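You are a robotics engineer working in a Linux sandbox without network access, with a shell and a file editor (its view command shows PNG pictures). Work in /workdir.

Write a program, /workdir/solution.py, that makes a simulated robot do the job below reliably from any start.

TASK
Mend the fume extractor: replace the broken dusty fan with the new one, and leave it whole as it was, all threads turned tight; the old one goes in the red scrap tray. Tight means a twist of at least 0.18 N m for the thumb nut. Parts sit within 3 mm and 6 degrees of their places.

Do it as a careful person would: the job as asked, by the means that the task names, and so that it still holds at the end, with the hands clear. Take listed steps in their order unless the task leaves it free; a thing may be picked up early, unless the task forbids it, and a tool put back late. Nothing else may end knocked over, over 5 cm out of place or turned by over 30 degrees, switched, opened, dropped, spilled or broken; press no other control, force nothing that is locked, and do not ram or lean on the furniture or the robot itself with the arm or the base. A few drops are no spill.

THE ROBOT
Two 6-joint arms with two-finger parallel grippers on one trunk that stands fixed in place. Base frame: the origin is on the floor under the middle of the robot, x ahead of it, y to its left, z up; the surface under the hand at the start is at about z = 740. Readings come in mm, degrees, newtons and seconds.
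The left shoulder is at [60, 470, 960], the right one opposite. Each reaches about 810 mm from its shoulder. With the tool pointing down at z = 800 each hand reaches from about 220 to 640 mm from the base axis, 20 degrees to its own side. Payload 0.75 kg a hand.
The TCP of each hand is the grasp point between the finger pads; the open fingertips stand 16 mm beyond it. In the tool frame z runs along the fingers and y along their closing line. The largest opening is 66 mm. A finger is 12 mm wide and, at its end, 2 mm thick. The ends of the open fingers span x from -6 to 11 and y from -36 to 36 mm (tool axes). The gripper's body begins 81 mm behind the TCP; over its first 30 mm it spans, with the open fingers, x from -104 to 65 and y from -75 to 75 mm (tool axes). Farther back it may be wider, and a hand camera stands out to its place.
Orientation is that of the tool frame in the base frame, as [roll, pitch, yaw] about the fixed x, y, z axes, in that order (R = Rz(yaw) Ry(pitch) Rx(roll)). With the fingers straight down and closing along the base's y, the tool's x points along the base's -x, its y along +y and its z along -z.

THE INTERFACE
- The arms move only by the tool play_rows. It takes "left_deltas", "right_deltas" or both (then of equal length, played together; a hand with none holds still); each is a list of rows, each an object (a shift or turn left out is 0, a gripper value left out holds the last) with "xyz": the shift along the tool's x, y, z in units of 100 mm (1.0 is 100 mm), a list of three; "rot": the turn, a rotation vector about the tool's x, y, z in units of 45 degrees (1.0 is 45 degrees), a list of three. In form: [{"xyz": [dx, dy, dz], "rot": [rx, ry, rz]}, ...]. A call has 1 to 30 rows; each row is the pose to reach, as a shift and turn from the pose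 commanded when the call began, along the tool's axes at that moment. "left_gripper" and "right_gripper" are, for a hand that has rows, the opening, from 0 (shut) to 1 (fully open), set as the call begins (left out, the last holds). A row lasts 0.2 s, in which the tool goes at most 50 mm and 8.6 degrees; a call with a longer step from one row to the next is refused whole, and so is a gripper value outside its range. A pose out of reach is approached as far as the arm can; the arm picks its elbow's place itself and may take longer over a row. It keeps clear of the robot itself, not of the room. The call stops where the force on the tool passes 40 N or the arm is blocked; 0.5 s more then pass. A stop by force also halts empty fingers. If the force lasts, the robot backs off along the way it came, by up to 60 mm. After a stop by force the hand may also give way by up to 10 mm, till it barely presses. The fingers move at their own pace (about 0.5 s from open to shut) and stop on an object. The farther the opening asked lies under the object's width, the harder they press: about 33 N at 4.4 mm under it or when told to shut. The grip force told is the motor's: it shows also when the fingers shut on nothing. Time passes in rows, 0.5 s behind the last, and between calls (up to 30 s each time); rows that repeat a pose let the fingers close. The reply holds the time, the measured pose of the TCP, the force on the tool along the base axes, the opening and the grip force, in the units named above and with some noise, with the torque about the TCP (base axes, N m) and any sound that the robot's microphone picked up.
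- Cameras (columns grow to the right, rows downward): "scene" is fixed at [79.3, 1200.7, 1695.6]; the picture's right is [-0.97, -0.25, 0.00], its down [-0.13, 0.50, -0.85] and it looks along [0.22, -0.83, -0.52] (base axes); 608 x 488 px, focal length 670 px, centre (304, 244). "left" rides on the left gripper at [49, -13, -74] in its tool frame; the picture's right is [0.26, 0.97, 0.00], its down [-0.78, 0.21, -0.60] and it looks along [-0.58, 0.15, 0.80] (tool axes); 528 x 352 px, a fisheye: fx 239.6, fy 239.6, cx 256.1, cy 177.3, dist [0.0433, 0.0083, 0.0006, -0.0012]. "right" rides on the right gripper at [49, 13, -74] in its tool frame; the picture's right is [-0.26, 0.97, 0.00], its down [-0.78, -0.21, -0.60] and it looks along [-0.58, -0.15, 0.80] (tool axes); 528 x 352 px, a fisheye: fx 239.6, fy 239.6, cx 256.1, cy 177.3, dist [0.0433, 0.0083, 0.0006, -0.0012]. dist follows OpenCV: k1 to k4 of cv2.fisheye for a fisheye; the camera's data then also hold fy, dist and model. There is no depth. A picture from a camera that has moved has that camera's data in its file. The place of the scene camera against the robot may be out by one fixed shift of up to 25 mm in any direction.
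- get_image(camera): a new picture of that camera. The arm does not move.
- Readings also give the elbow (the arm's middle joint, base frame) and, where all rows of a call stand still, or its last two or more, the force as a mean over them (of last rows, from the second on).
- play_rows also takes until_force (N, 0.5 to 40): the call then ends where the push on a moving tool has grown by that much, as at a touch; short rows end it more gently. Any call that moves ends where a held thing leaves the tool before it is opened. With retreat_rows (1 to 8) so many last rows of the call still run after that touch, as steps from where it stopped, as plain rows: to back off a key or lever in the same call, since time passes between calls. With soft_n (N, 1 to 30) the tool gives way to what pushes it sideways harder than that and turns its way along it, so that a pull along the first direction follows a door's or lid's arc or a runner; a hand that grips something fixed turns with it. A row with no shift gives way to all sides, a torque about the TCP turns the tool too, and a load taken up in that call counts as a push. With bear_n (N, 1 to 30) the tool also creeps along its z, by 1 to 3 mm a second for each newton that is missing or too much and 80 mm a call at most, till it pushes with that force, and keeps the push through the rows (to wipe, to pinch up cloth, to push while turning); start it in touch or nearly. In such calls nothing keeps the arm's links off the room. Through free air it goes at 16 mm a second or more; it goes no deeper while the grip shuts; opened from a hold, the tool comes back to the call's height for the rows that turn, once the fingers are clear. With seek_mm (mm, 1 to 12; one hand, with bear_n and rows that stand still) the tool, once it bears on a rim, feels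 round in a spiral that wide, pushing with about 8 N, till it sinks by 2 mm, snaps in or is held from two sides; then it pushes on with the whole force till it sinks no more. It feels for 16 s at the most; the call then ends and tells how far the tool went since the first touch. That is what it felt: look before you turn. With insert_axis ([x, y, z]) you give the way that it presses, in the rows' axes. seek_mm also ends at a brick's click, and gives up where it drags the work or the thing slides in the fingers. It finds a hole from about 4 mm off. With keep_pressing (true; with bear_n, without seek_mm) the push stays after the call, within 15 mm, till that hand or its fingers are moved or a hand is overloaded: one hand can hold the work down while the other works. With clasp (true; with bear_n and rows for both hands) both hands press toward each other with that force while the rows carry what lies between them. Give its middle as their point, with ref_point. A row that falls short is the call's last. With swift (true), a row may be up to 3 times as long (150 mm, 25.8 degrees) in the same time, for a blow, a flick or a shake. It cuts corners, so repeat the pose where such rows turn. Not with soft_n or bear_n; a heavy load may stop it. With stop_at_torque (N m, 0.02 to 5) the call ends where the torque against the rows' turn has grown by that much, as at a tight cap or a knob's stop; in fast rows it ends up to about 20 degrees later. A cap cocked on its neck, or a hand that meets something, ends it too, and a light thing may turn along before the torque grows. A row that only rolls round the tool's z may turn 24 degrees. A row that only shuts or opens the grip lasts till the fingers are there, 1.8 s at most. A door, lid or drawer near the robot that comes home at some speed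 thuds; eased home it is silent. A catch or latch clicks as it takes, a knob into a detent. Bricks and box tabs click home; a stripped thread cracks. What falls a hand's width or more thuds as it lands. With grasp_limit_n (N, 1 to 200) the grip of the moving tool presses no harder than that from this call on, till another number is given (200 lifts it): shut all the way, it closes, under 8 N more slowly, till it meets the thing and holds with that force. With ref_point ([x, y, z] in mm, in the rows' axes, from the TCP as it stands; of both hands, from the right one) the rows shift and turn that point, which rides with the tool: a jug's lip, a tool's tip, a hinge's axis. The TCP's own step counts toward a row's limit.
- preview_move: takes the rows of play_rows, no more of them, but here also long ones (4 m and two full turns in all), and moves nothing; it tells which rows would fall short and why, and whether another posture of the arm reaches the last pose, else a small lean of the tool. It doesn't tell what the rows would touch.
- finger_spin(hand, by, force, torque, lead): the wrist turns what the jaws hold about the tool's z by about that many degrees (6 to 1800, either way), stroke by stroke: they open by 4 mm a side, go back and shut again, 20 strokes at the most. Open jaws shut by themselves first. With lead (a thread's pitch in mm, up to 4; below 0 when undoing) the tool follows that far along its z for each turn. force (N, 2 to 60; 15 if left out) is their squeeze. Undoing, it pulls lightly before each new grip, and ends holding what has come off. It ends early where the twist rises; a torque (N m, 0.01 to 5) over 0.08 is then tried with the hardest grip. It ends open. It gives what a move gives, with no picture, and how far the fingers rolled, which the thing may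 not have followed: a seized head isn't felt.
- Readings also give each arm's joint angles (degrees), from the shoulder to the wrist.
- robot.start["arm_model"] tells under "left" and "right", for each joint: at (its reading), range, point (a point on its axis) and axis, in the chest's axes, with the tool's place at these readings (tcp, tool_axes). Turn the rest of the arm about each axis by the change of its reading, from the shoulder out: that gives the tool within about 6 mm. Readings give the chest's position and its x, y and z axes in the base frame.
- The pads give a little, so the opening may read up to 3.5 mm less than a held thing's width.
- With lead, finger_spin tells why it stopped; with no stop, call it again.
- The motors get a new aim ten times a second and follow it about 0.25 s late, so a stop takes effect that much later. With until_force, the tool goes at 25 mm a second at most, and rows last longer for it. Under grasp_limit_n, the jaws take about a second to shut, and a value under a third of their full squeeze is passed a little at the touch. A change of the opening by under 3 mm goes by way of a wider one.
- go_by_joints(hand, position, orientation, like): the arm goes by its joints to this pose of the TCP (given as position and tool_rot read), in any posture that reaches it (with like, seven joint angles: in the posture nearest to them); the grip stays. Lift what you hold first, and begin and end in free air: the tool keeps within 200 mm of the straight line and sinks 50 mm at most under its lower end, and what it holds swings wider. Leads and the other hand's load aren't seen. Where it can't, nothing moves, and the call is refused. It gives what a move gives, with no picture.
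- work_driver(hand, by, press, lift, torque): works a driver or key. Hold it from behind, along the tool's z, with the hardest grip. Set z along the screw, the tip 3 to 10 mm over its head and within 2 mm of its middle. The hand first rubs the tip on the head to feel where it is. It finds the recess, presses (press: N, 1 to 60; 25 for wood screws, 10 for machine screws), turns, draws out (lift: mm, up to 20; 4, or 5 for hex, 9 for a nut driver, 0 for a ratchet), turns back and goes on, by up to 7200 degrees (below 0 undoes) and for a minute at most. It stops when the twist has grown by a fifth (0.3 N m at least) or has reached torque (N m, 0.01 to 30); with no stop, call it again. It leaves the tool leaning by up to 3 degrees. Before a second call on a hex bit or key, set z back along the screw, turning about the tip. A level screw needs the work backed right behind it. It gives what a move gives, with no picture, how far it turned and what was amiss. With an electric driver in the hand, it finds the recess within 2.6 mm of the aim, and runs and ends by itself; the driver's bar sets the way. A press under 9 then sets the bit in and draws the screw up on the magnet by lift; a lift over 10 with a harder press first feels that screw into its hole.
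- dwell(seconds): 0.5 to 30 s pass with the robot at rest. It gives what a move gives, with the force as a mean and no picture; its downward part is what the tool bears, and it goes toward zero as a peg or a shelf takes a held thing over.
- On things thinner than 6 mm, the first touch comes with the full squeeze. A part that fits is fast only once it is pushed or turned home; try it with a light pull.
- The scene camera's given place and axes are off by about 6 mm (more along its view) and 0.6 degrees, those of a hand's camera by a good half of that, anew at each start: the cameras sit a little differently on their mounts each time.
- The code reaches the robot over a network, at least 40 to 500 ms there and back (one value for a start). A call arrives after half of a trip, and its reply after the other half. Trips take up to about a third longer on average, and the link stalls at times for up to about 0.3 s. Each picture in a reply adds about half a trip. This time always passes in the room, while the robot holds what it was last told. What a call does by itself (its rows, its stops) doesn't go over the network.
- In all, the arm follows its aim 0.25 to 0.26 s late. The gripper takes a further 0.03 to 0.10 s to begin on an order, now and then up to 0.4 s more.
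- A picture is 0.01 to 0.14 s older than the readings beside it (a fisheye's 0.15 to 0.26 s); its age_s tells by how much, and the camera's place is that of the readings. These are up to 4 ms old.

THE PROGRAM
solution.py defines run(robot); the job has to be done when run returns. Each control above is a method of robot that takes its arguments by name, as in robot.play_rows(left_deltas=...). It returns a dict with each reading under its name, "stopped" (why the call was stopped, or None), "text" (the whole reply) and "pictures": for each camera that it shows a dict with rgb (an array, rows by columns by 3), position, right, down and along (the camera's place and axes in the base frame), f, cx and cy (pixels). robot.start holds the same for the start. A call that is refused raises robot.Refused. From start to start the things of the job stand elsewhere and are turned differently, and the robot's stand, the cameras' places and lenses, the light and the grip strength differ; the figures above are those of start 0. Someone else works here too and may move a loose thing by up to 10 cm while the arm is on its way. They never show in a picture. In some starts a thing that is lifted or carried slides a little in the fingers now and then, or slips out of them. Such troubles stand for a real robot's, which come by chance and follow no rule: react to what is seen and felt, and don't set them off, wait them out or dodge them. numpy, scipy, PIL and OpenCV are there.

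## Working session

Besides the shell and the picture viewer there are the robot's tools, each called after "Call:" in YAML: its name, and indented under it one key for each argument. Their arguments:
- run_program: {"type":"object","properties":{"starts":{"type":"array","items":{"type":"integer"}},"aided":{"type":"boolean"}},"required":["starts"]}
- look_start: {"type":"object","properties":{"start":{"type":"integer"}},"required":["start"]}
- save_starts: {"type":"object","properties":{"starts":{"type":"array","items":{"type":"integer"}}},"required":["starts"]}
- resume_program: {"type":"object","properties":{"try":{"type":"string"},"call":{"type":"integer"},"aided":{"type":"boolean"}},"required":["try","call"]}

Start 0 reads:
time_s: 0.0
left_position: [350.6, 47.6, 986.3]
left_tool_rot: [179.4, -0.4, 179.9]
left_force: [0.5, -0.1, 0.1]
left_wrist_torque: [0.03, 0.03, 0.01]
left_gripper_width: 65.9
left_gripper_force: 0.0
left_joint angles: [55.5, 33.6, 0.0, 54.6, 0.0, 92.6, 55.4]
left_elbow: [180.6, 293.1, 1178.1]
right_position: [389.4, -346.9, 1084.2]
right_tool_rot: [-179.8, -0.4, -179.9]
right_force: [-0.2, 0.4, -0.8]
right_wrist_torque: [0.01, 0.02, -0.01]
right_gripper_width: 65.9
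right_gripper_force: 0.0
right_joint angles: [20.5, -1.1, 0.0, 86.7, 0.0, 94.8, 20.4]
right_elbow: [111.2, -451.7, 1260.6]
chest position: [0.1, -0.0, 959.9]
chest axes: [[1.0, 0.0, 0.0], [0.0, 1.0, 0.0], [0.0, 0.0, 1.0]]
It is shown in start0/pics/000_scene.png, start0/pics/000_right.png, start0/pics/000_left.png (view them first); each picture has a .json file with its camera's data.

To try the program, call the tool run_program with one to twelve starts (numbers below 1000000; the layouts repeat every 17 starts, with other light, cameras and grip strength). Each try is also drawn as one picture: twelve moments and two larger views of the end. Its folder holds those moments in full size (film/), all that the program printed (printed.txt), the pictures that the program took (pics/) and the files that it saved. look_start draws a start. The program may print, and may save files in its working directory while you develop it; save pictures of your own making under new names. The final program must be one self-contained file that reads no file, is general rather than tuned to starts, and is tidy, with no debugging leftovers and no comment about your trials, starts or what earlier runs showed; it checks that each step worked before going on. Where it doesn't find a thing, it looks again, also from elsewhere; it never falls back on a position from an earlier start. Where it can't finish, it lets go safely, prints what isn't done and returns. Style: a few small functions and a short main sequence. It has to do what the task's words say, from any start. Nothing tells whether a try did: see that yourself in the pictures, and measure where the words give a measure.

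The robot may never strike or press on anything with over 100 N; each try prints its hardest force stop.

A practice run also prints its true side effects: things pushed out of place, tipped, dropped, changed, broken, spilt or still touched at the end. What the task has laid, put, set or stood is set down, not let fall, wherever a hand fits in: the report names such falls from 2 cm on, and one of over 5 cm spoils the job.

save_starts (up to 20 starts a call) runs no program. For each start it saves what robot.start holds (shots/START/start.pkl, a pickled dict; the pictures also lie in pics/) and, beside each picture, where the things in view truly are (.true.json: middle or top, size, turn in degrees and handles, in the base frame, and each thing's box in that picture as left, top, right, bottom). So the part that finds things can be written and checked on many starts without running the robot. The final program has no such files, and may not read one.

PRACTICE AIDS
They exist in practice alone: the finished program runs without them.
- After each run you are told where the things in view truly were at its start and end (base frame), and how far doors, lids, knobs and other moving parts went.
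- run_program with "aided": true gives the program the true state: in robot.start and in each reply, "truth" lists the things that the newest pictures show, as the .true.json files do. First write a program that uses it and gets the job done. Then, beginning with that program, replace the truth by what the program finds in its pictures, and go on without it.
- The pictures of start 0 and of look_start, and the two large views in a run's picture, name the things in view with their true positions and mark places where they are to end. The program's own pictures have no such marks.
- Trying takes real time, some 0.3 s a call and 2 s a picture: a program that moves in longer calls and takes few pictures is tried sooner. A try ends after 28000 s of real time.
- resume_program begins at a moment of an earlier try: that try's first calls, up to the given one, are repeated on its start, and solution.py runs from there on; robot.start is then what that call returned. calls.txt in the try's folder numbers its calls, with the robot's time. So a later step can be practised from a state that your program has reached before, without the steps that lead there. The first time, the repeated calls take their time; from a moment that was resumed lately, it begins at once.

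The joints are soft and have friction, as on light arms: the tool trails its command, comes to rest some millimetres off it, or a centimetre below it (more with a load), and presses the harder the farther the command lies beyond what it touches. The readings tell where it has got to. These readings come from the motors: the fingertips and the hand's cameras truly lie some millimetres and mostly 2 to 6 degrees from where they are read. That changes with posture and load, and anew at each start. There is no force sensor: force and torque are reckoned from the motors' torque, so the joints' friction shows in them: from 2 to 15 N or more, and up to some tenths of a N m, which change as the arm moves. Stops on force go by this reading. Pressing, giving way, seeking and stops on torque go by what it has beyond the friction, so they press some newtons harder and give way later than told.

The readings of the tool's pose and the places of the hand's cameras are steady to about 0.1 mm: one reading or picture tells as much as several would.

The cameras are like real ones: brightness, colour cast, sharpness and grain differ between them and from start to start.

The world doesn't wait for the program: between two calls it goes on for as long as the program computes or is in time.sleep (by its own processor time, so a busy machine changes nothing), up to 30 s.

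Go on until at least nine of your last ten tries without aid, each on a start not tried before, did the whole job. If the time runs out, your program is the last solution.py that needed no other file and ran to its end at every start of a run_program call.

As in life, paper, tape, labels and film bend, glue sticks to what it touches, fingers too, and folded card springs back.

```bash
cd /workdir; ls -laR . | head -50; cat start0/pics/*.json; nproc; free -g
```

```text
.:
total 16
drwxr-xr-x  4 agent agent 4096 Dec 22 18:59 .
drwxr-xr-x 22 root  root  4096 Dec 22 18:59 ..
drwxr-xr-x  2 agent agent 4096 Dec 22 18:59 pics
drwxr-xr-x  3 agent agent 4096 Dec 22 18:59 start0

./pics:
total 8
drwxr-xr-x 2 agent agent 4096 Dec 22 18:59 .
drwxr-xr-x 4 agent agent 4096 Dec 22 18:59 ..

./start0:
total 12
drwxr-xr-x 3 agent agent 4096 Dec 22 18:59 .
drwxr-xr-x 4 agent agent 4096 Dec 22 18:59 ..
drwxr-xr-x 2 agent agent 4096 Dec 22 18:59 pics

./start0/pics:
total 892
drwxr-xr-x 2 agent agent   4096 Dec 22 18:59 .
drwxr-xr-x 3 agent agent   4096 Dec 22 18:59 ..
-rw-r--r-- 1 agent agent    271 Jan  1  1970 000_left.json
-rw-r--r-- 1 agent agent 261072 Jan  1  1970 000_left.png
-rw-r--r-- 1 agent agent    274 Jan  1  1970 000_right.json
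-rw-r--r-- 1 agent agent 221905 Jan  1  1970 000_right.png
-rw-r--r-- 1 agent agent    194 Jan  1  1970 000_scene.json
-rw-r--r-- 1 agent agent 401418 Jan  1  1970 000_scene.png
{"position": [303.0, 35.2, 1060.9], "right": [-0.2565, 0.9665, 0.0115], "down": [0.7794, 0.1998, 0.5938], "along": [0.5715, 0.1613, -0.8045], "f": 239.6, "cx": 256.1, "cy": 177.3, "fy": 239.6, "dist": [0.0433, 0.0083, 0.0006, -0.0012], "model": "fisheye", "age_s": 0.188}{"position": [340.9, -334.4, 1157.7], "right": [0.2529, 0.9675, -0.006], "down": [0.7797, -0.2001, 0.5933], "along": [0.5729, -0.1546, -0.8049], "f": 239.6, "cx": 256.1, "cy": 177.3, "fy": 239.6, "dist": [0.0433, 0.0083, 0.0006, -0.0012], "model": "fisheye", "age_s": 0.199}{"position": [79.3, 1200.7, 1695.6], "right": [-0.967, -0.2549, 0.0], "down": [-0.1328, 0.5039, -0.8535], "along": [0.2176, -0.8253, -0.5211], "f": 670.4, "cx": 304.0, "cy": 244.0, "age_s": 0.1}2
               total        used        free      shared  buff/cache   available
Mem:               3           0           3           0           0           3
Swap:              0           0           0
```

View /workdir/start0/pics/000_scene.png

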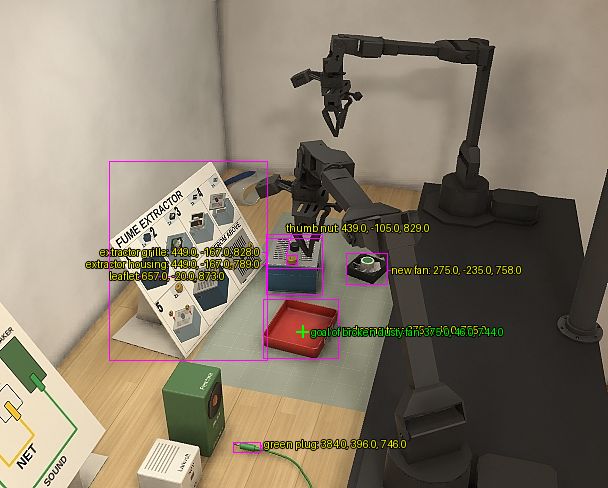

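View /workdir/start0/pics/000_left.png

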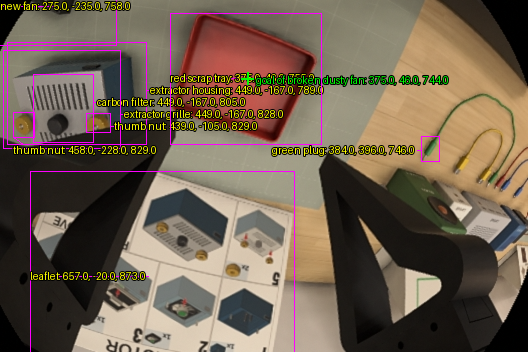

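View /workdir/start0/pics/000_right.png

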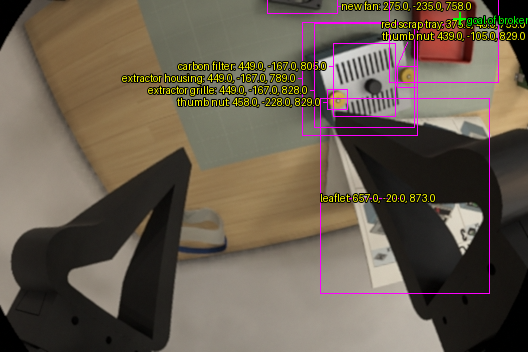

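Call:
save_starts:
  starts: [0,1,2,3,4,5,6,7,8,9,10,11,12,13,14,15,16]

```text
shots/0: start.pkl, pics/000_scene.true.json, pics/000_right.true.json, pics/000_left.true.json
shots/1: start.pkl, pics/000_scene.true.json, pics/000_right.true.json, pics/000_left.true.json
shots/2: start.pkl, pics/000_scene.true.json, pics/000_right.true.json, pics/000_left.true.json
shots/3: start.pkl, pics/000_scene.true.json, pics/000_right.true.json, pics/000_left.true.json
shots/4: start.pkl, pics/000_scene.true.json, pics/000_right.true.json, pics/000_left.true.json
shots/5: start.pkl, pics/000_scene.true.json, pics/000_right.true.json, pics/000_left.true.json
shots/6: start.pkl, pics/000_scene.true.json, pics/000_right.true.json, pics/000_left.true.json
shots/7: start.pkl, pics/000_scene.true.json, pics/000_right.true.json, pics/000_left.true.json
shots/8: start.pkl, pics/000_scene.true.json, pics/000_right.true.json, pics/000_left.true.json
shots/9: start.pkl, pics/000_scene.true.json, pics/000_right.true.json, pics/000_left.true.json
shots/10: start.pkl, pics/000_scene.true.json, pics/000_right.true.json, pics/000_left.true.json
shots/11: start.pkl, pics/000_scene.true.json, pics/000_right.true.json, pics/000_left.true.json
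shots/12: start.pkl, pics/000_scene.true.json, pics/000_right.true.json, pics/000_left.true.json
shots/13: start.pkl, pics/000_scene.true.json, pics/000_right.true.json, pics/000_left.true.json
shots/14: start.pkl, pics/000_scene.true.json, pics/000_right.true.json, pics/000_left.true.json
shots/15: start.pkl, pics/000_scene.true.json, pics/000_right.true.json, pics/000_left.true.json
shots/16: start.pkl, pics/000_scene.true.json, pics/000_right.true.json, pics/000_left.true.json
```

```bash
cd /workdir; ls -R shots/0; for f in shots/0/pics/*.true.json; do echo $f; cat $f; echo; done; python3 -c "
import pickle
d=pickle.load(open('shots/0/start.pkl','rb'))
for k,v in d.items():
    if k=='pictures':
        for c,p in v.items(): print(c,{a:(b if a!='rgb' else b.shape) for a,b in p.items()})
    else: print(k,repr(v))
"; python3 -c "import cv2,scipy,numpy,sys;print(cv2.__version__,scipy.__version__,numpy.__version__,sys.version)"; pip list 2>/dev/null
```

```text
shots/0:
pics
start.pkl

shots/0/pics:
000_left.json
000_left.png
000_left.true.json
000_right.json
000_right.png
000_right.true.json
000_scene.json
000_scene.png
000_scene.true.json
shots/0/pics/000_left.true.json
{"time_s": 0.0, "things": [{"name": "extractor housing", "centre": [449.0, -167.0, 789.0], "size": [142.0, 122.0, 98.0], "yaw": -81.0, "tilt": 0, "foot_top_z": [740.0, 838.0], "box": [7, 42, 146, 144]}, {"name": "new fan", "centre": [275.0, -235.0, 758.0], "size": [80.0, 80.0, 37.0], "yaw": 161.0, "tilt": 0, "foot_top_z": [740.0, 777.0], "box": [-7, -91, 116, 45]}, {"name": "carbon filter", "centre": [449.0, -167.0, 805.0], "size": [104.0, 104.0, 24.0], "yaw": -81.0, "tilt": 0, "foot_top_z": [793.0, 816.0], "box": [33, 74, 93, 142]}, {"name": "extractor grille", "centre": [449.0, -167.0, 828.0], "size":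 [142.0, 122.0, 21.0], "yaw": -81.0, "tilt": 0, "foot_top_z": [818.0, 839.0], "box": [3, 50, 120, 148]}, {"name": "thumb nut", "centre": [439.0, -105.0, 829.0], "size": [26.0, 25.0, 15.0], "yaw": -81.0, "tilt": 0, "foot_top_z": [822.0, 837.0], "box": [86, 113, 110, 132]}, {"name": "thumb nut", "centre": [458.0, -228.0, 829.0], "size": [26.0, 25.0, 15.0], "yaw": -81.0, "tilt": 0, "foot_top_z": [822.0, 837.0], "box": [13, 112, 34, 137]}, {"name": "scrap", "top": [375.0, 46.0, 744.0], "size": [144.0, 124.0], "yaw": -95.0}, {"name": "red scrap tray", "centre": [375.0, 46.0, 755.0], "size": [150.0, 130.0, 30.0], "yaw": -95.0, "tilt": 0, "foot_top_z": [740.0, 770.0], "box": [170, 13, 321, 144]}, {"name": "leaflet", "centre": [657.0, -20.0, 873.0], "size": [420.0, 193.0, 265.0], "yaw": -97.0, "tilt": 0, "foot_top_z": [740.0, 1005.0], "box": [30, 171, 294, 376]}, {"name": "green plug", "centre": [384.0, 396.0, 746.0], "size": [12.0, 12.0, 52.0], "yaw": -90.0, "tilt": 90, "foot_top_z": [739.0, 753.0], "box": [421, 136, 439, 161]}]}
shots/0/pics/000_right.true.json
{"time_s": 0.0, "things": [{"name": "extractor housing", "centre": [449.0, -167.0, 789.0], "size": [142.0, 122.0, 98.0], "yaw": -81.0, "tilt": 0, "foot_top_z": [740.0, 838.0], "box": [302, 22, 417, 135]}, {"name": "new fan", "centre": [275.0, -235.0, 758.0], "size": [80.0, 80.0, 37.0], "yaw": 161.0, "tilt": 0, "foot_top_z": [740.0, 777.0], "box": [267, -49, 337, 13]}, {"name": "carbon filter", "centre": [449.0, -167.0, 805.0], "size": [104.0, 104.0, 24.0], "yaw": -81.0, "tilt": 0, "foot_top_z": [793.0, 816.0], "box": [333, 43, 395, 116]}, {"name": "extractor grille", "centre": [449.0, -167.0, 828.0], "size": [142.0, 122.0, 21.0], "yaw": -81.0, "tilt": 0, "foot_top_z": [818.0, 839.0], "box": [314, 23, 414, 127]}, {"name":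 "thumb nut", "centre": [439.0, -105.0, 829.0], "size": [26.0, 25.0, 15.0], "yaw": -81.0, "tilt": 0, "foot_top_z": [822.0, 837.0], "box": [397, 66, 417, 87]}, {"name": "thumb nut", "centre": [458.0, -228.0, 829.0], "size": [26.0, 25.0, 15.0], "yaw": -81.0, "tilt": 0, "foot_top_z": [822.0, 837.0], "box": [327, 89, 347, 109]}, {"name": "scrap", "top": [375.0, 46.0, 744.0], "size": [144.0, 124.0], "yaw": -95.0}, {"name": "red scrap tray", "centre": [375.0, 46.0, 755.0], "size": [150.0, 130.0, 30.0], "yaw": -95.0, "tilt": 0, "foot_top_z": [740.0, 770.0], "box": [389, -29, 498, 82]}, {"name": "leaflet", "centre": [657.0, -20.0, 873.0], "size": [420.0, 193.0, 265.0], "yaw": -97.0, "tilt": 0, "foot_top_z": [740.0, 1005.0], "box": [320, 98, 489, 293]}, {"name": "green plug", "centre": [384.0, 396.0, 746.0], "size": [12.0, 12.0, 52.0], "yaw": -90.0, "tilt": 90, "foot_top_z": [739.0, 753.0]}]}
shots/0/pics/000_scene.true.json
{"time_s": 0.0, "things": [{"name": "extractor housing", "centre": [449.0, -167.0, 789.0], "size": [142.0, 122.0, 98.0], "yaw": -81.0, "tilt": 0, "foot_top_z": [740.0, 838.0], "box": [266, 238, 322, 294]}, {"name": "new fan", "centre": [275.0, -235.0, 758.0], "size": [80.0, 80.0, 37.0], "yaw": 161.0, "tilt": 0, "foot_top_z": [740.0, 777.0], "box": [346, 253, 387, 284]}, {"name": "carbon filter", "centre": [449.0, -167.0, 805.0], "size": [104.0, 104.0, 24.0], "yaw": -81.0, "tilt": 0, "foot_top_z": [793.0, 816.0]}, {"name": "extractor grille", "centre": [449.0, -167.0, 828.0], "size": [142.0, 122.0, 21.0], "yaw": -81.0, "tilt": 0, "foot_top_z": [818.0, 839.0], "box": [266, 234, 322, 268]}, {"name": "thumb nut", "centre": [439.0, -105.0, 829.0], "size": [26.0, 25.0, 15.0], "yaw": -81.0, "tilt": 0, "foot_top_z": [822.0, 837.0], "box": [286, 255, 297, 265]}, {"name":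 "thumb nut", "centre": [458.0, -228.0, 829.0], "size": [26.0, 25.0, 15.0], "yaw": -81.0, "tilt": 0, "foot_top_z": [822.0, 837.0]}, {"name": "scrap", "top": [375.0, 46.0, 744.0], "size": [144.0, 124.0], "yaw": -95.0}, {"name": "red scrap tray", "centre": [375.0, 46.0, 755.0], "size": [150.0, 130.0, 30.0], "yaw": -95.0, "tilt": 0, "foot_top_z": [740.0, 770.0], "box": [263, 299, 338, 358]}, {"name": "leaflet", "centre": [657.0, -20.0, 873.0], "size": [420.0, 193.0, 265.0], "yaw": -97.0, "tilt": 0, "foot_top_z": [740.0, 1005.0], "box": [109, 161, 267, 360]}, {"name": "green plug", "centre": [384.0, 396.0, 746.0], "size": [12.0, 12.0, 52.0], "yaw": -90.0, "tilt": 90, "foot_top_z": [739.0, 753.0], "box": [233, 442, 260, 452]}]}
stopped None
text 'time_s: 0.0\nleft_position: [350.6, 47.6, 986.3]\nleft_tool_rot: [179.4, -0.4, 179.9]\nleft_force: [0.5, -0.1, 0.1]\nleft_wrist_torque: [0.03, 0.03, 0.01]\nleft_gripper_width: 65.9\nleft_gripper_force: 0.0\nleft_joint angles: [55.5, 33.6, 0.0, 54.6, 0.0, 92.6, 55.4]\nleft_elbow: [180.6, 293.1, 1178.1]\nright_position: [389.4, -346.9, 1084.2]\nright_tool_rot: [-179.8, -0.4, -179.9]\nright_force: [-0.2, 0.4, -0.8]\nright_wrist_torque: [0.01, 0.02, -0.01]\nright_gripper_width: 65.9\nright_gripper_force: 0.0\nright_joint angles: [20.5, -1.1, 0.0, 86.7, 0.0, 94.8, 20.4]\nright_elbow: [111.2, -451.7, 1260.6]\nchest position: [0.1, -0.0, 959.9]\nchest axes: [[1.0, 0.0, 0.0], [0.0, 1.0, 0.0], [0.0, 0.0, 1.0]]'
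time_s 0.0
left_position [350.6, 47.6, 986.3]
left_tool_rot [179.4, -0.4, 179.9]
left_force [0.5, -0.1, 0.1]
left_wrist_torque [0.03, 0.03, 0.01]
left_gripper_width 65.9
left_gripper_force 0.0
left_joint angles [55.5, 33.6, 0.0, 54.6, 0.0, 92.6, 55.4]
left_elbow [180.6, 293.1, 1178.1]
right_position [389.4, -346.9, 1084.2]
right_tool_rot [-179.8, -0.4, -179.9]
right_force [-0.2, 0.4, -0.8]
right_wrist_torque [0.01, 0.02, -0.01]
right_gripper_width 65.9
right_gripper_force 0.0
right_joint angles [20.5, -1.1, 0.0, 86.7, 0.0, 94.8, 20.4]
right_elbow [111.2, -451.7, 1260.6]
chest position [0.1, -0.0, 959.9]
chest axes [[1.0, 0.0, 0.0], [0.0, 1.0, 0.0], [0.0, 0.0, 1.0]]
scene {'position': array([  79.3, 1200.7, 1695.6]), 'right': array([-0.967 , -0.2549,  0.    ]), 'down': array([-0.1328,  0.5039, -0.8535]), 'along': array([ 0.2176, -0.8253, -0.5211]), 'f': 670.4, 'cx': 304.0, 'cy': 244.0, 'age_s': 0.1, 'rgb': (488, 608, 3)}
right {'position': array([ 340.9, -334.4, 1157.7]), 'right': array([ 0.2529,  0.9675, -0.006 ]), 'down': array([ 0.7797, -0.2001,  0.5933]), 'along': array([ 0.5729, -0.1546, -0.8049]), 'f': 239.6, 'cx': 256.1, 'cy': 177.3, 'fy': 239.6, 'dist': array([ 0.0433,  0.0083,  0.0006, -0.0012]), 'model': 'fisheye', 'age_s': 0.199, 'rgb': (352, 528, 3)}
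left {'position': array([ 303. ,   35.2, 1060.9]), 'right': array([-0.2565,  0.9665,  0.0115]), 'down': array([0.7794, 0.1998, 0.5938]), 'along': array([ 0.5715,  0.1613, -0.8045]), 'f': 239.6, 'cx': 256.1, 'cy': 177.3, 'fy': 239.6, 'dist': array([ 0.0433,  0.0083,  0.0006, -0.0012]), 'model': 'fisheye', 'age_s': 0.188, 'rgb': (352, 528, 3)}
arm_model {'left': {'at': [55.47, 33.63, 0.0, 54.6, 0.03, 92.58, 55.36], 'range': [[-175.0, 175.0], [-104.0, 70.0], [0.0, 0.0], [2.0, 178.0], [-175.0, 175.0], [-105.0, 126.0], [-175.0, 175.0]], 'point': [[60.0, 470.0, -48.0], [60.0, 470.0, 0.0], [60.0, 470.0, 0.0], [182.3, 292.3, 216.8], [295.6, 127.6, 223.0], [352.3, 45.3, 226.1], [351.4, 46.5, 121.4]], 'axis': [[0.0, 0.0, -1.0], [0.8238, 0.5669, 0.0], [0.0, 0.0, 0.0], [0.8238, 0.5669, 0.0], [-0.5666, 0.8234, -0.031], [0.8238, 0.5669, -0.0005], [0.0083, -0.0113, 0.9999]], 'slides': [False, False, False, False, False, False, False], 'tcp': [350.7, 47.5, 26.4], 'tool_axes': [[-1.0, 0.0011, 0.0075], [0.0012, 0.9999, 0.0113], [-0.0075, 0.0113, -0.9999]]}, 'right': {'at': [20.52, -1.07, 0.0, 86.74, -0.04, 94.8, 20.38], 'range': [[-175.0, 175.0], [-104.0, 70.0], [0.0, 0.0], [2.0, 178.0], [-175.0, 175.0], [-105.0, 126.0], [-175.0, 175.0]], 'point': [[60.0, -470.0, -48.1], [60.0, -470.0, 0.0], [60.0, -470.0, 0.0], [110.5, -451.1, 301.1], [297.3, -381.2, 316.2], [390.7, -346.3, 323.7], [389.9, -346.6, 219.0]], 'axis': [[0.0, 0.0, 1.0], [-0.3505, 0.9366, 0.0], [0.0, 0.0, 0.0], [-0.3505, 0.9366, 0.0], [0.9339, 0.3495, 0.0756], [-0.3504, 0.9366, -0.0006], [-0.0073, -0.0034, -1.0]], 'slides': [False, False, False, False, False, False, False], 'tcp': [389.3, -346.9, 124.0], 'tool_axes': [[-1.0, -0.0015, 0.0065], [-0.0015, 1.0, -0.0034], [-0.0065, -0.0034, -1.0]]}}
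4.12.0 1.16.1 2.3.5 3.13.15 (main, Aug  5 2026, 12:25:43) [GCC 15.3.0]
```

```bash
cd /workdir; cat > show.py <<'E'
import json,glob,pickle,numpy as np
for s in range(17):
    d=pickle.load(open(f'shots/{s}/start.pkl','rb'))
    th={}
    for c in ['scene','left','right']:
        for t in json.load(open(f'shots/{s}/pics/000_{c}.true.json'))['things']:
            th[(t['name'],tuple(t.get('centre',t.get('top'))))]=t
    print('---',s,d['left_position'],d['right_position'],d['pictures']['scene']['position'],d['pictures']['scene']['f'], d['chest position'], d['pictures']['left']['f'])
    for k,t in th.items():
        print('   ',k[0],k[1],t['size'],t['yaw'],t.get('foot_top_z'))
E
python3 show.py
```

```text
--- 0 [350.6, 47.6, 986.3] [389.4, -346.9, 1084.2] [  79.3 1200.7 1695.6] 670.4 [0.1, -0.0, 959.9] 239.6
    extractor housing (449.0, -167.0, 789.0) [142.0, 122.0, 98.0] -81.0 [740.0, 838.0]
    new fan (275.0, -235.0, 758.0) [80.0, 80.0, 37.0] 161.0 [740.0, 777.0]
    carbon filter (449.0, -167.0, 805.0) [104.0, 104.0, 24.0] -81.0 [793.0, 816.0]
    extractor grille (449.0, -167.0, 828.0) [142.0, 122.0, 21.0] -81.0 [818.0, 839.0]
    thumb nut (439.0, -105.0, 829.0) [26.0, 25.0, 15.0] -81.0 [822.0, 837.0]
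    thumb nut (458.0, -228.0, 829.0) [26.0, 25.0, 15.0] -81.0 [822.0, 837.0]
    scrap (375.0, 46.0, 744.0) [144.0, 124.0] -95.0 None
    red scrap tray (375.0, 46.0, 755.0) [150.0, 130.0, 30.0] -95.0 [740.0, 770.0]
    leaflet (657.0, -20.0, 873.0) [420.0, 193.0, 265.0] -97.0 [740.0, 1005.0]
    green plug (384.0, 396.0, 746.0) [12.0, 12.0, 52.0] -90.0 [739.0, 753.0]
--- 1 [348.0, 63.2, 985.9] [402.1, -334.1, 1063.1] [  80.9  363.3 1639.5] 670.4 [0.1, -0.0, 960.1] 239.6
    extractor housing (323.0, -176.0, 789.0) [142.0, 122.0, 98.0] -64.0 [740.0, 838.0]
    new fan (471.0, -381.0, 758.0) [80.0, 80.0, 37.0] 13.0 [740.0, 777.0]
    carbon filter (323.0, -176.0, 805.0) [104.0, 104.0, 24.0] -64.0 [793.0, 816.0]
    extractor grille (323.0, -176.0, 828.0) [142.0, 122.0, 21.0] -64.0 [818.0, 839.0]
    thumb nut (296.0, -120.0, 829.0) [26.0, 25.0, 15.0] -64.0 [822.0, 837.0]
    thumb nut (350.0, -232.0, 829.0) [26.0, 25.0, 15.0] -64.0 [822.0, 837.0]
    scrap (408.0, 173.0, 744.0) [144.0, 124.0] -68.0 None
    red scrap tray (408.0, 173.0, 755.0) [150.0, 130.0, 30.0] -68.0 [740.0, 770.0]
    leaflet (643.0, -118.0, 873.0) [420.0, 193.0, 265.0] -90.0 [740.0, 1005.0]
    green plug (384.0, 396.0, 746.0) [12.0, 12.0, 52.0] -90.0 [739.0, 753.0]
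--- 2 [352.6, 32.6, 986.2] [347.4, -344.5, 1046.9] [ 357.6  290.8 1505.9] 557.9 [-0.2, 0.2, 959.9] 239.6
    extractor housing (565.0, -243.0, 789.0) [142.0, 122.0, 98.0] -95.0 [740.0, 838.0]
    new fan (380.0, -409.0, 758.0) [80.0, 80.0, 37.0] 162.0 [740.0, 777.0]
    carbon filter (565.0, -243.0, 805.0) [104.0, 104.0, 24.0] -95.0 [793.0, 816.0]
    extractor grille (565.0, -243.0, 828.0) [142.0, 122.0, 21.0] -95.0 [818.0, 839.0]
    thumb nut (570.0, -181.0, 829.0) [26.0, 25.0, 15.0] -95.0 [822.0, 837.0]
    thumb nut (560.0, -304.0, 829.0) [26.0, 25.0, 15.0] -95.0 [822.0, 837.0]
    scrap (482.0, -3.0, 744.0) [144.0, 124.0] -84.0 None
    red scrap tray (482.0, -3.0, 755.0) [150.0, 130.0, 30.0] -84.0 [740.0, 770.0]
    green plug (484.0, 346.0, 746.0) [12.0, 12.0, 52.0] -90.0 [739.0, 753.0]
--- 3 [319.7, 153.6, 1062.3] [312.8, -165.4, 1097.5] [ 147.4  714.7 1421.3] 670.4 [0.1, -0.1, 960.3] 239.6
    extractor housing (294.0, -76.0, 789.0) [142.0, 122.0, 98.0] -36.0 [740.0, 838.0]
    new fan (495.0, -62.0, 758.0) [80.0, 80.0, 37.0] 90.0 [740.0, 777.0]
    carbon filter (294.0, -76.0, 805.0) [104.0, 104.0, 24.0] -36.0 [793.0, 816.0]
    extractor grille (294.0, -76.0, 828.0) [142.0, 122.0, 21.0] -36.0 [818.0, 839.0]
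    thumb nut (244.0, -39.0, 829.0) [26.0, 25.0, 15.0] -36.0 [822.0, 837.0]
    thumb nut (344.0, -113.0, 829.0) [26.0, 25.0, 15.0] -36.0 [822.0, 837.0]
    scrap (489.0, 250.0, 744.0) [144.0, 124.0] -70.0 None
    red scrap tray (489.0, 250.0, 755.0) [150.0, 130.0, 30.0] -70.0 [740.0, 770.0]
--- 4 [336.9, 109.8, 987.2] [309.2, -173.1, 1063.7] [-414.8  561.4 2119.7] 670.4 [-0.1, -0.0, 959.9] 239.6
    extractor housing (354.0, -84.0, 789.0) [142.0, 122.0, 98.0] -167.0 [740.0, 838.0]
    new fan (431.0, -341.0, 758.0) [80.0, 80.0, 37.0] -123.0 [740.0, 777.0]
    carbon filter (354.0, -84.0, 805.0) [104.0, 104.0, 24.0] -167.0 [793.0, 816.0]
    extractor grille (354.0, -84.0, 828.0) [142.0, 122.0, 21.0] -167.0 [818.0, 839.0]
    thumb nut (415.0, -70.0, 829.0) [26.0, 25.0, 15.0] -167.0 [822.0, 837.0]
    thumb nut (294.0, -98.0, 829.0) [26.0, 25.0, 15.0] -167.0 [822.0, 837.0]
    scrap (329.0, 158.0, 744.0) [144.0, 124.0] -93.0 None
    red scrap tray (329.0, 158.0, 755.0) [150.0, 130.0, 30.0] -93.0 [740.0, 770.0]
    leaflet (675.0, 59.0, 873.0) [420.0, 193.0, 265.0] -78.0 [740.0, 1005.0]
--- 5 [286.1, 44.9, 1065.2] [290.5, -202.5, 1113.6] [ 188.2 -607.8 1477.7] 617.1 [-0.0, 0.1, 959.9] 239.6
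    extractor housing (439.0, -120.0, 789.0) [142.0, 122.0, 98.0] -66.0 [740.0, 838.0]
    new fan (413.0, -284.0, 758.0) [80.0, 80.0, 37.0] -67.0 [740.0, 777.0]
    carbon filter (439.0, -120.0, 805.0) [104.0, 104.0, 24.0] -66.0 [793.0, 816.0]
    extractor grille (439.0, -120.0, 828.0) [142.0, 122.0, 21.0] -66.0 [818.0, 839.0]
    thumb nut (414.0, -63.0, 829.0) [26.0, 25.0, 15.0] -66.0 [822.0, 837.0]
    thumb nut (465.0, -176.0, 829.0) [26.0, 25.0, 15.0] -66.0 [822.0, 837.0]
    scrap (384.0, 115.0, 744.0) [144.0, 124.0] -106.0 None
    red scrap tray (384.0, 115.0, 755.0) [150.0, 130.0, 30.0] -106.0 [740.0, 770.0]
--- 6 [288.4, -24.5, 985.8] [369.0, -444.2, 1090.7] [  68.2 -133.2 1716.1] 618.4 [0.1, -0.1, 960.0] 239.6
    extractor housing (297.0, -221.0, 789.0) [142.0, 122.0, 98.0] -96.0 [740.0, 838.0]
    new fan (259.0, -406.0, 758.0) [80.0, 80.0, 37.0] -165.0 [740.0, 777.0]
    carbon filter (297.0, -221.0, 805.0) [104.0, 104.0, 24.0] -96.0 [793.0, 816.0]
    extractor grille (297.0, -221.0, 828.0) [142.0, 122.0, 21.0] -96.0 [818.0, 839.0]
    thumb nut (303.0, -159.0, 829.0) [26.0, 25.0, 15.0] -96.0 [822.0, 837.0]
    thumb nut (291.0, -282.0, 829.0) [26.0, 25.0, 15.0] -96.0 [822.0, 837.0]
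    scrap (326.0, 75.0, 744.0) [144.0, 124.0] -71.0 None
    red scrap tray (326.0, 75.0, 755.0) [150.0, 130.0, 30.0] -71.0 [740.0, 770.0]
    leaflet (600.0, -263.0, 873.0) [420.0, 193.0, 265.0] -85.0 [740.0, 1005.0]
--- 7 [351.6, 42.2, 1020.0] [353.3, -223.6, 1048.0] [ 128.2   67.2 1658. ] 470.7 [-0.1, 0.2, 960.1] 239.6
    extractor housing (457.0, -153.0, 789.0) [142.0, 122.0, 98.0] -95.0 [740.0, 838.0]
    new fan (367.0, -418.0, 758.0) [80.0, 80.0, 37.0] 4.0 [740.0, 777.0]
    carbon filter (457.0, -153.0, 805.0) [104.0, 104.0, 24.0] -95.0 [793.0, 816.0]
    extractor grille (457.0, -153.0, 828.0) [142.0, 122.0, 21.0] -95.0 [818.0, 839.0]
    thumb nut (462.0, -91.0, 829.0) [26.0, 25.0, 15.0] -95.0 [822.0, 837.0]
    thumb nut (451.0, -214.0, 829.0) [26.0, 25.0, 15.0] -95.0 [822.0, 837.0]
    scrap (320.0, 37.0, 744.0) [144.0, 124.0] -58.0 None
    red scrap tray (320.0, 37.0, 755.0) [150.0, 130.0, 30.0] -58.0 [740.0, 770.0]
    green plug (384.0, 346.0, 746.0) [12.0, 12.0, 52.0] -90.0 [739.0, 753.0]
    leaflet (711.0, -241.0, 873.0) [420.0, 193.0, 265.0] -94.0 [740.0, 1005.0]
--- 8 [288.3, -26.4, 985.1] [316.9, -438.4, 1076.5] [-189.3  432.  1758.1] 670.4 [0.0, 0.1, 960.0] 239.6
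    extractor housing (324.0, -239.0, 789.0) [142.0, 122.0, 98.0] -69.0 [740.0, 838.0]
    new fan (477.0, -376.0, 758.0) [80.0, 80.0, 37.0] -55.0 [740.0, 777.0]
    carbon filter (324.0, -239.0, 805.0) [104.0, 104.0, 24.0] -69.0 [793.0, 816.0]
    extractor grille (324.0, -239.0, 828.0) [142.0, 122.0, 21.0] -69.0 [818.0, 839.0]
    thumb nut (302.0, -182.0, 829.0) [26.0, 25.0, 15.0] -69.0 [822.0, 837.0]
    thumb nut (347.0, -297.0, 829.0) [26.0, 25.0, 15.0] -69.0 [822.0, 837.0]
    scrap (303.0, -35.0, 744.0) [144.0, 124.0] -91.0 None
    red scrap tray (303.0, -35.0, 755.0) [150.0, 130.0, 30.0] -91.0 [740.0, 770.0]
    leaflet (651.0, -72.0, 873.0) [420.0, 193.0, 265.0] -85.0 [740.0, 1005.0]
    green plug (334.0, 346.0, 746.0) [12.0, 12.0, 52.0] -90.0 [739.0, 753.0]
--- 9 [272.9, 99.3, 1064.5] [364.8, -204.5, 1030.2] [ 152.4  539.8 1425.9] 586.3 [0.0, -0.0, 960.1] 239.6
    extractor housing (391.0, -60.0, 789.0) [142.0, 122.0, 98.0] -75.0 [740.0, 838.0]
    new fan (522.0, -307.0, 758.0) [80.0, 80.0, 37.0] -161.0 [740.0, 777.0]
    carbon filter (391.0, -60.0, 805.0) [104.0, 104.0, 24.0] -75.0 [793.0, 816.0]
    extractor grille (391.0, -60.0, 828.0) [142.0, 122.0, 21.0] -75.0 [818.0, 839.0]
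    thumb nut (375.0, 0.0, 829.0) [26.0, 25.0, 15.0] -75.0 [822.0, 837.0]
    thumb nut (407.0, -119.0, 829.0) [26.0, 25.0, 15.0] -75.0 [822.0, 837.0]
    scrap (395.0, 143.0, 744.0) [144.0, 124.0] -66.0 None
    red scrap tray (395.0, 143.0, 755.0) [150.0, 130.0, 30.0] -66.0 [740.0, 770.0]
    leaflet (716.0, -21.0, 873.0) [420.0, 193.0, 265.0] -94.0 [740.0, 1005.0]
--- 10 [343.0, 88.7, 987.4] [312.2, -167.4, 1078.7] [ -30.9  265.5 1477.3] 600.9 [0.1, 0.0, 960.0] 239.6
    extractor housing (448.0, -128.0, 789.0) [142.0, 122.0, 98.0] -130.0 [740.0, 838.0]
    new fan (478.0, -426.0, 758.0) [80.0, 80.0, 37.0] -59.0 [740.0, 777.0]
    carbon filter (448.0, -128.0, 805.0) [104.0, 104.0, 24.0] -130.0 [793.0, 816.0]
    extractor grille (448.0, -128.0, 828.0) [142.0, 122.0, 21.0] -130.0 [818.0, 839.0]
    thumb nut (487.0, -81.0, 829.0) [26.0, 25.0, 15.0] -130.0 [822.0, 837.0]
    thumb nut (408.0, -176.0, 829.0) [26.0, 25.0, 15.0] -130.0 [822.0, 837.0]
    scrap (441.0, 95.0, 744.0) [144.0, 124.0] -111.0 None
    red scrap tray (441.0, 95.0, 755.0) [150.0, 130.0, 30.0] -111.0 [740.0, 770.0]
    green plug (434.0, 346.0, 746.0) [12.0, 12.0, 52.0] -90.0 [739.0, 753.0]
--- 11 [289.3, 26.2, 1065.3] [425.2, -395.5, 1023.0] [ 233.9  456.2 1418.9] 549.4 [-0.1, 0.1, 959.9] 239.6
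    extractor housing (396.0, -158.0, 789.0) [142.0, 122.0, 98.0] -117.0 [740.0, 838.0]
    new fan (320.0, -370.0, 758.0) [80.0, 80.0, 37.0] -52.0 [740.0, 777.0]
    carbon filter (396.0, -158.0, 805.0) [104.0, 104.0, 24.0] -117.0 [793.0, 816.0]
    extractor grille (396.0, -158.0, 828.0) [142.0, 122.0, 21.0] -117.0 [818.0, 839.0]
    thumb nut (424.0, -103.0, 829.0) [26.0, 25.0, 15.0] -117.0 [822.0, 837.0]
    thumb nut (368.0, -213.0, 829.0) [26.0, 25.0, 15.0] -117.0 [822.0, 837.0]
    scrap (412.0, 91.0, 744.0) [144.0, 124.0] -95.0 None
    red scrap tray (412.0, 91.0, 755.0) [150.0, 130.0, 30.0] -95.0 [740.0, 770.0]
    leaflet (729.0, -126.0, 873.0) [420.0, 193.0, 265.0] -92.0 [740.0, 1005.0]
--- 12 [280.3, 75.4, 1047.0] [427.6, -320.9, 1037.7] [-145.3  401.1 1161.2] 670.4 [0.0, 0.0, 960.0] 239.6
    extractor housing (404.0, -114.0, 789.0) [142.0, 122.0, 98.0] -81.0 [740.0, 838.0]
    new fan (461.0, -306.0, 758.0) [80.0, 80.0, 37.0] 113.0 [740.0, 777.0]
    carbon filter (404.0, -114.0, 805.0) [104.0, 104.0, 24.0] -81.0 [793.0, 816.0]
    extractor grille (404.0, -114.0, 828.0) [142.0, 122.0, 21.0] -81.0 [818.0, 839.0]
    thumb nut (394.0, -52.0, 829.0) [26.0, 25.0, 15.0] -81.0 [822.0, 837.0]
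    thumb nut (414.0, -175.0, 829.0) [26.0, 25.0, 15.0] -81.0 [822.0, 837.0]
    scrap (406.0, 99.0, 744.0) [144.0, 124.0] -96.0 None
    red scrap tray (406.0, 99.0, 755.0) [150.0, 130.0, 30.0] -96.0 [740.0, 770.0]
    leaflet (731.0, -117.0, 873.0) [420.0, 193.0, 265.0] -84.0 [740.0, 1005.0]
    green plug (434.0, 346.0, 746.0) [12.0, 12.0, 52.0] -90.0 [739.0, 753.0]
--- 13 [343.7, 85.2, 1019.8] [320.8, -268.8, 1094.7] [-197.7  822.2 2036. ] 670.4 [-0.0, -0.0, 960.0] 239.6
    extractor housing (365.0, -137.0, 789.0) [142.0, 122.0, 98.0] -68.0 [740.0, 838.0]
    new fan (488.0, -400.0, 758.0) [80.0, 80.0, 37.0] -41.0 [740.0, 777.0]
    carbon filter (365.0, -137.0, 805.0) [104.0, 104.0, 24.0] -68.0 [793.0, 816.0]
    extractor grille (365.0, -137.0, 828.0) [142.0, 122.0, 21.0] -68.0 [818.0, 839.0]
    thumb nut (341.0, -79.0, 829.0) [26.0, 25.0, 15.0] -68.0 [822.0, 837.0]
    thumb nut (388.0, -194.0, 829.0) [26.0, 25.0, 15.0] -68.0 [822.0, 837.0]
    scrap (456.0, 78.0, 744.0) [144.0, 124.0] -120.0 None
    red scrap tray (456.0, 78.0, 755.0) [150.0, 130.0, 30.0] -120.0 [740.0, 770.0]
    green plug (484.0, 396.0, 746.0) [12.0, 12.0, 52.0] -90.0 [739.0, 753.0]
--- 14 [340.0, 98.3, 1038.1] [322.1, -147.5, 1056.5] [ 140.7 -569.6 1469.8] 549.3 [-0.1, 0.3, 960.0] 239.6
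    extractor housing (500.0, -86.0, 789.0) [142.0, 122.0, 98.0] -92.0 [740.0, 838.0]
    new fan (397.0, -340.0, 758.0) [80.0, 80.0, 37.0] 73.0 [740.0, 777.0]
    carbon filter (500.0, -86.0, 805.0) [104.0, 104.0, 24.0] -92.0 [793.0, 816.0]
    extractor grille (500.0, -86.0, 828.0) [142.0, 122.0, 21.0] -92.0 [818.0, 839.0]
    thumb nut (502.0, -24.0, 829.0) [26.0, 25.0, 15.0] -92.0 [822.0, 837.0]
    thumb nut (498.0, -148.0, 829.0) [26.0, 25.0, 15.0] -92.0 [822.0, 837.0]
    scrap (493.0, 142.0, 744.0) [144.0, 124.0] -91.0 None
    red scrap tray (493.0, 142.0, 755.0) [150.0, 130.0, 30.0] -91.0 [740.0, 770.0]
    green plug (384.0, 396.0, 746.0) [12.0, 12.0, 52.0] -90.0 [739.0, 753.0]
    leaflet (700.0, -110.0, 873.0) [420.0, 193.0, 265.0] -83.0 [740.0, 1005.0]
--- 15 [289.5, 20.1, 1055.7] [334.1, -252.1, 1066.4] [ 116.9 -660.1 1475.9] 611.8 [0.0, 0.1, 959.9] 239.6
    extractor housing (457.0, -225.0, 789.0) [142.0, 122.0, 98.0] -79.0 [740.0, 838.0]
    new fan (406.0, -412.0, 758.0) [80.0, 80.0, 37.0] -25.0 [740.0, 777.0]
    carbon filter (457.0, -225.0, 805.0) [104.0, 104.0, 24.0] -79.0 [793.0, 816.0]
    extractor grille (457.0, -225.0, 828.0) [142.0, 122.0, 21.0] -79.0 [818.0, 839.0]
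    thumb nut (445.0, -164.0, 829.0) [26.0, 25.0, 15.0] -79.0 [822.0, 837.0]
    thumb nut (468.0, -286.0, 829.0) [26.0, 25.0, 15.0] -79.0 [822.0, 837.0]
    scrap (455.0, 125.0, 744.0) [144.0, 124.0] -73.0 None
    red scrap tray (455.0, 125.0, 755.0) [150.0, 130.0, 30.0] -73.0 [740.0, 770.0]
    leaflet (690.0, -277.0, 873.0) [420.0, 193.0, 265.0] -90.0 [740.0, 1005.0]
--- 16 [354.4, -4.1, 984.4] [328.4, -387.5, 1032.7] [  61.   307.4 1504.4] 589.3 [0.1, 0.1, 960.2] 239.6
    extractor housing (320.0, -270.0, 789.0) [142.0, 122.0, 98.0] -48.0 [740.0, 838.0]
    new fan (400.0, -507.0, 758.0) [80.0, 80.0, 37.0] -71.0 [740.0, 777.0]
    carbon filter (320.0, -270.0, 805.0) [104.0, 104.0, 24.0] -48.0 [793.0, 816.0]
    extractor grille (320.0, -270.0, 828.0) [142.0, 122.0, 21.0] -48.0 [818.0, 839.0]
    thumb nut (278.0, -224.0, 829.0) [26.0, 25.0, 15.0] -48.0 [822.0, 837.0]
    thumb nut (361.0, -316.0, 829.0) [26.0, 25.0, 15.0] -48.0 [822.0, 837.0]
    scrap (318.0, -29.0, 744.0) [144.0, 124.0] 57.0 None
    red scrap tray (318.0, -29.0, 755.0) [150.0, 130.0, 30.0] 57.0 [740.0, 770.0]
    leaflet (623.0, -130.0, 873.0) [420.0, 193.0, 265.0] -97.0 [740.0, 1005.0]
    green plug (334.0, 296.0, 746.0) [12.0, 12.0, 52.0] -90.0 [739.0, 753.0]
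```

```bash
cd /workdir; cat > mont.py <<'E'
import pickle,numpy as np,cv2
ims=[pickle.load(open(f'shots/{s}/start.pkl','rb'))['pictures']['scene']['rgb'] for s in range(17)]
for k,(a,b) in enumerate([(0,6),(6,12),(12,17)]):
    l=ims[a:b]
    while len(l)<6:l.append(np.zeros_like(l[0]))
    m=np.vstack([np.hstack(l[:3]),np.hstack(l[3:])])
    cv2.imwrite(f'pics/scenes{k}.png',m[...,::-1])
E
python3 mont.py
```

```text
(no output)
```

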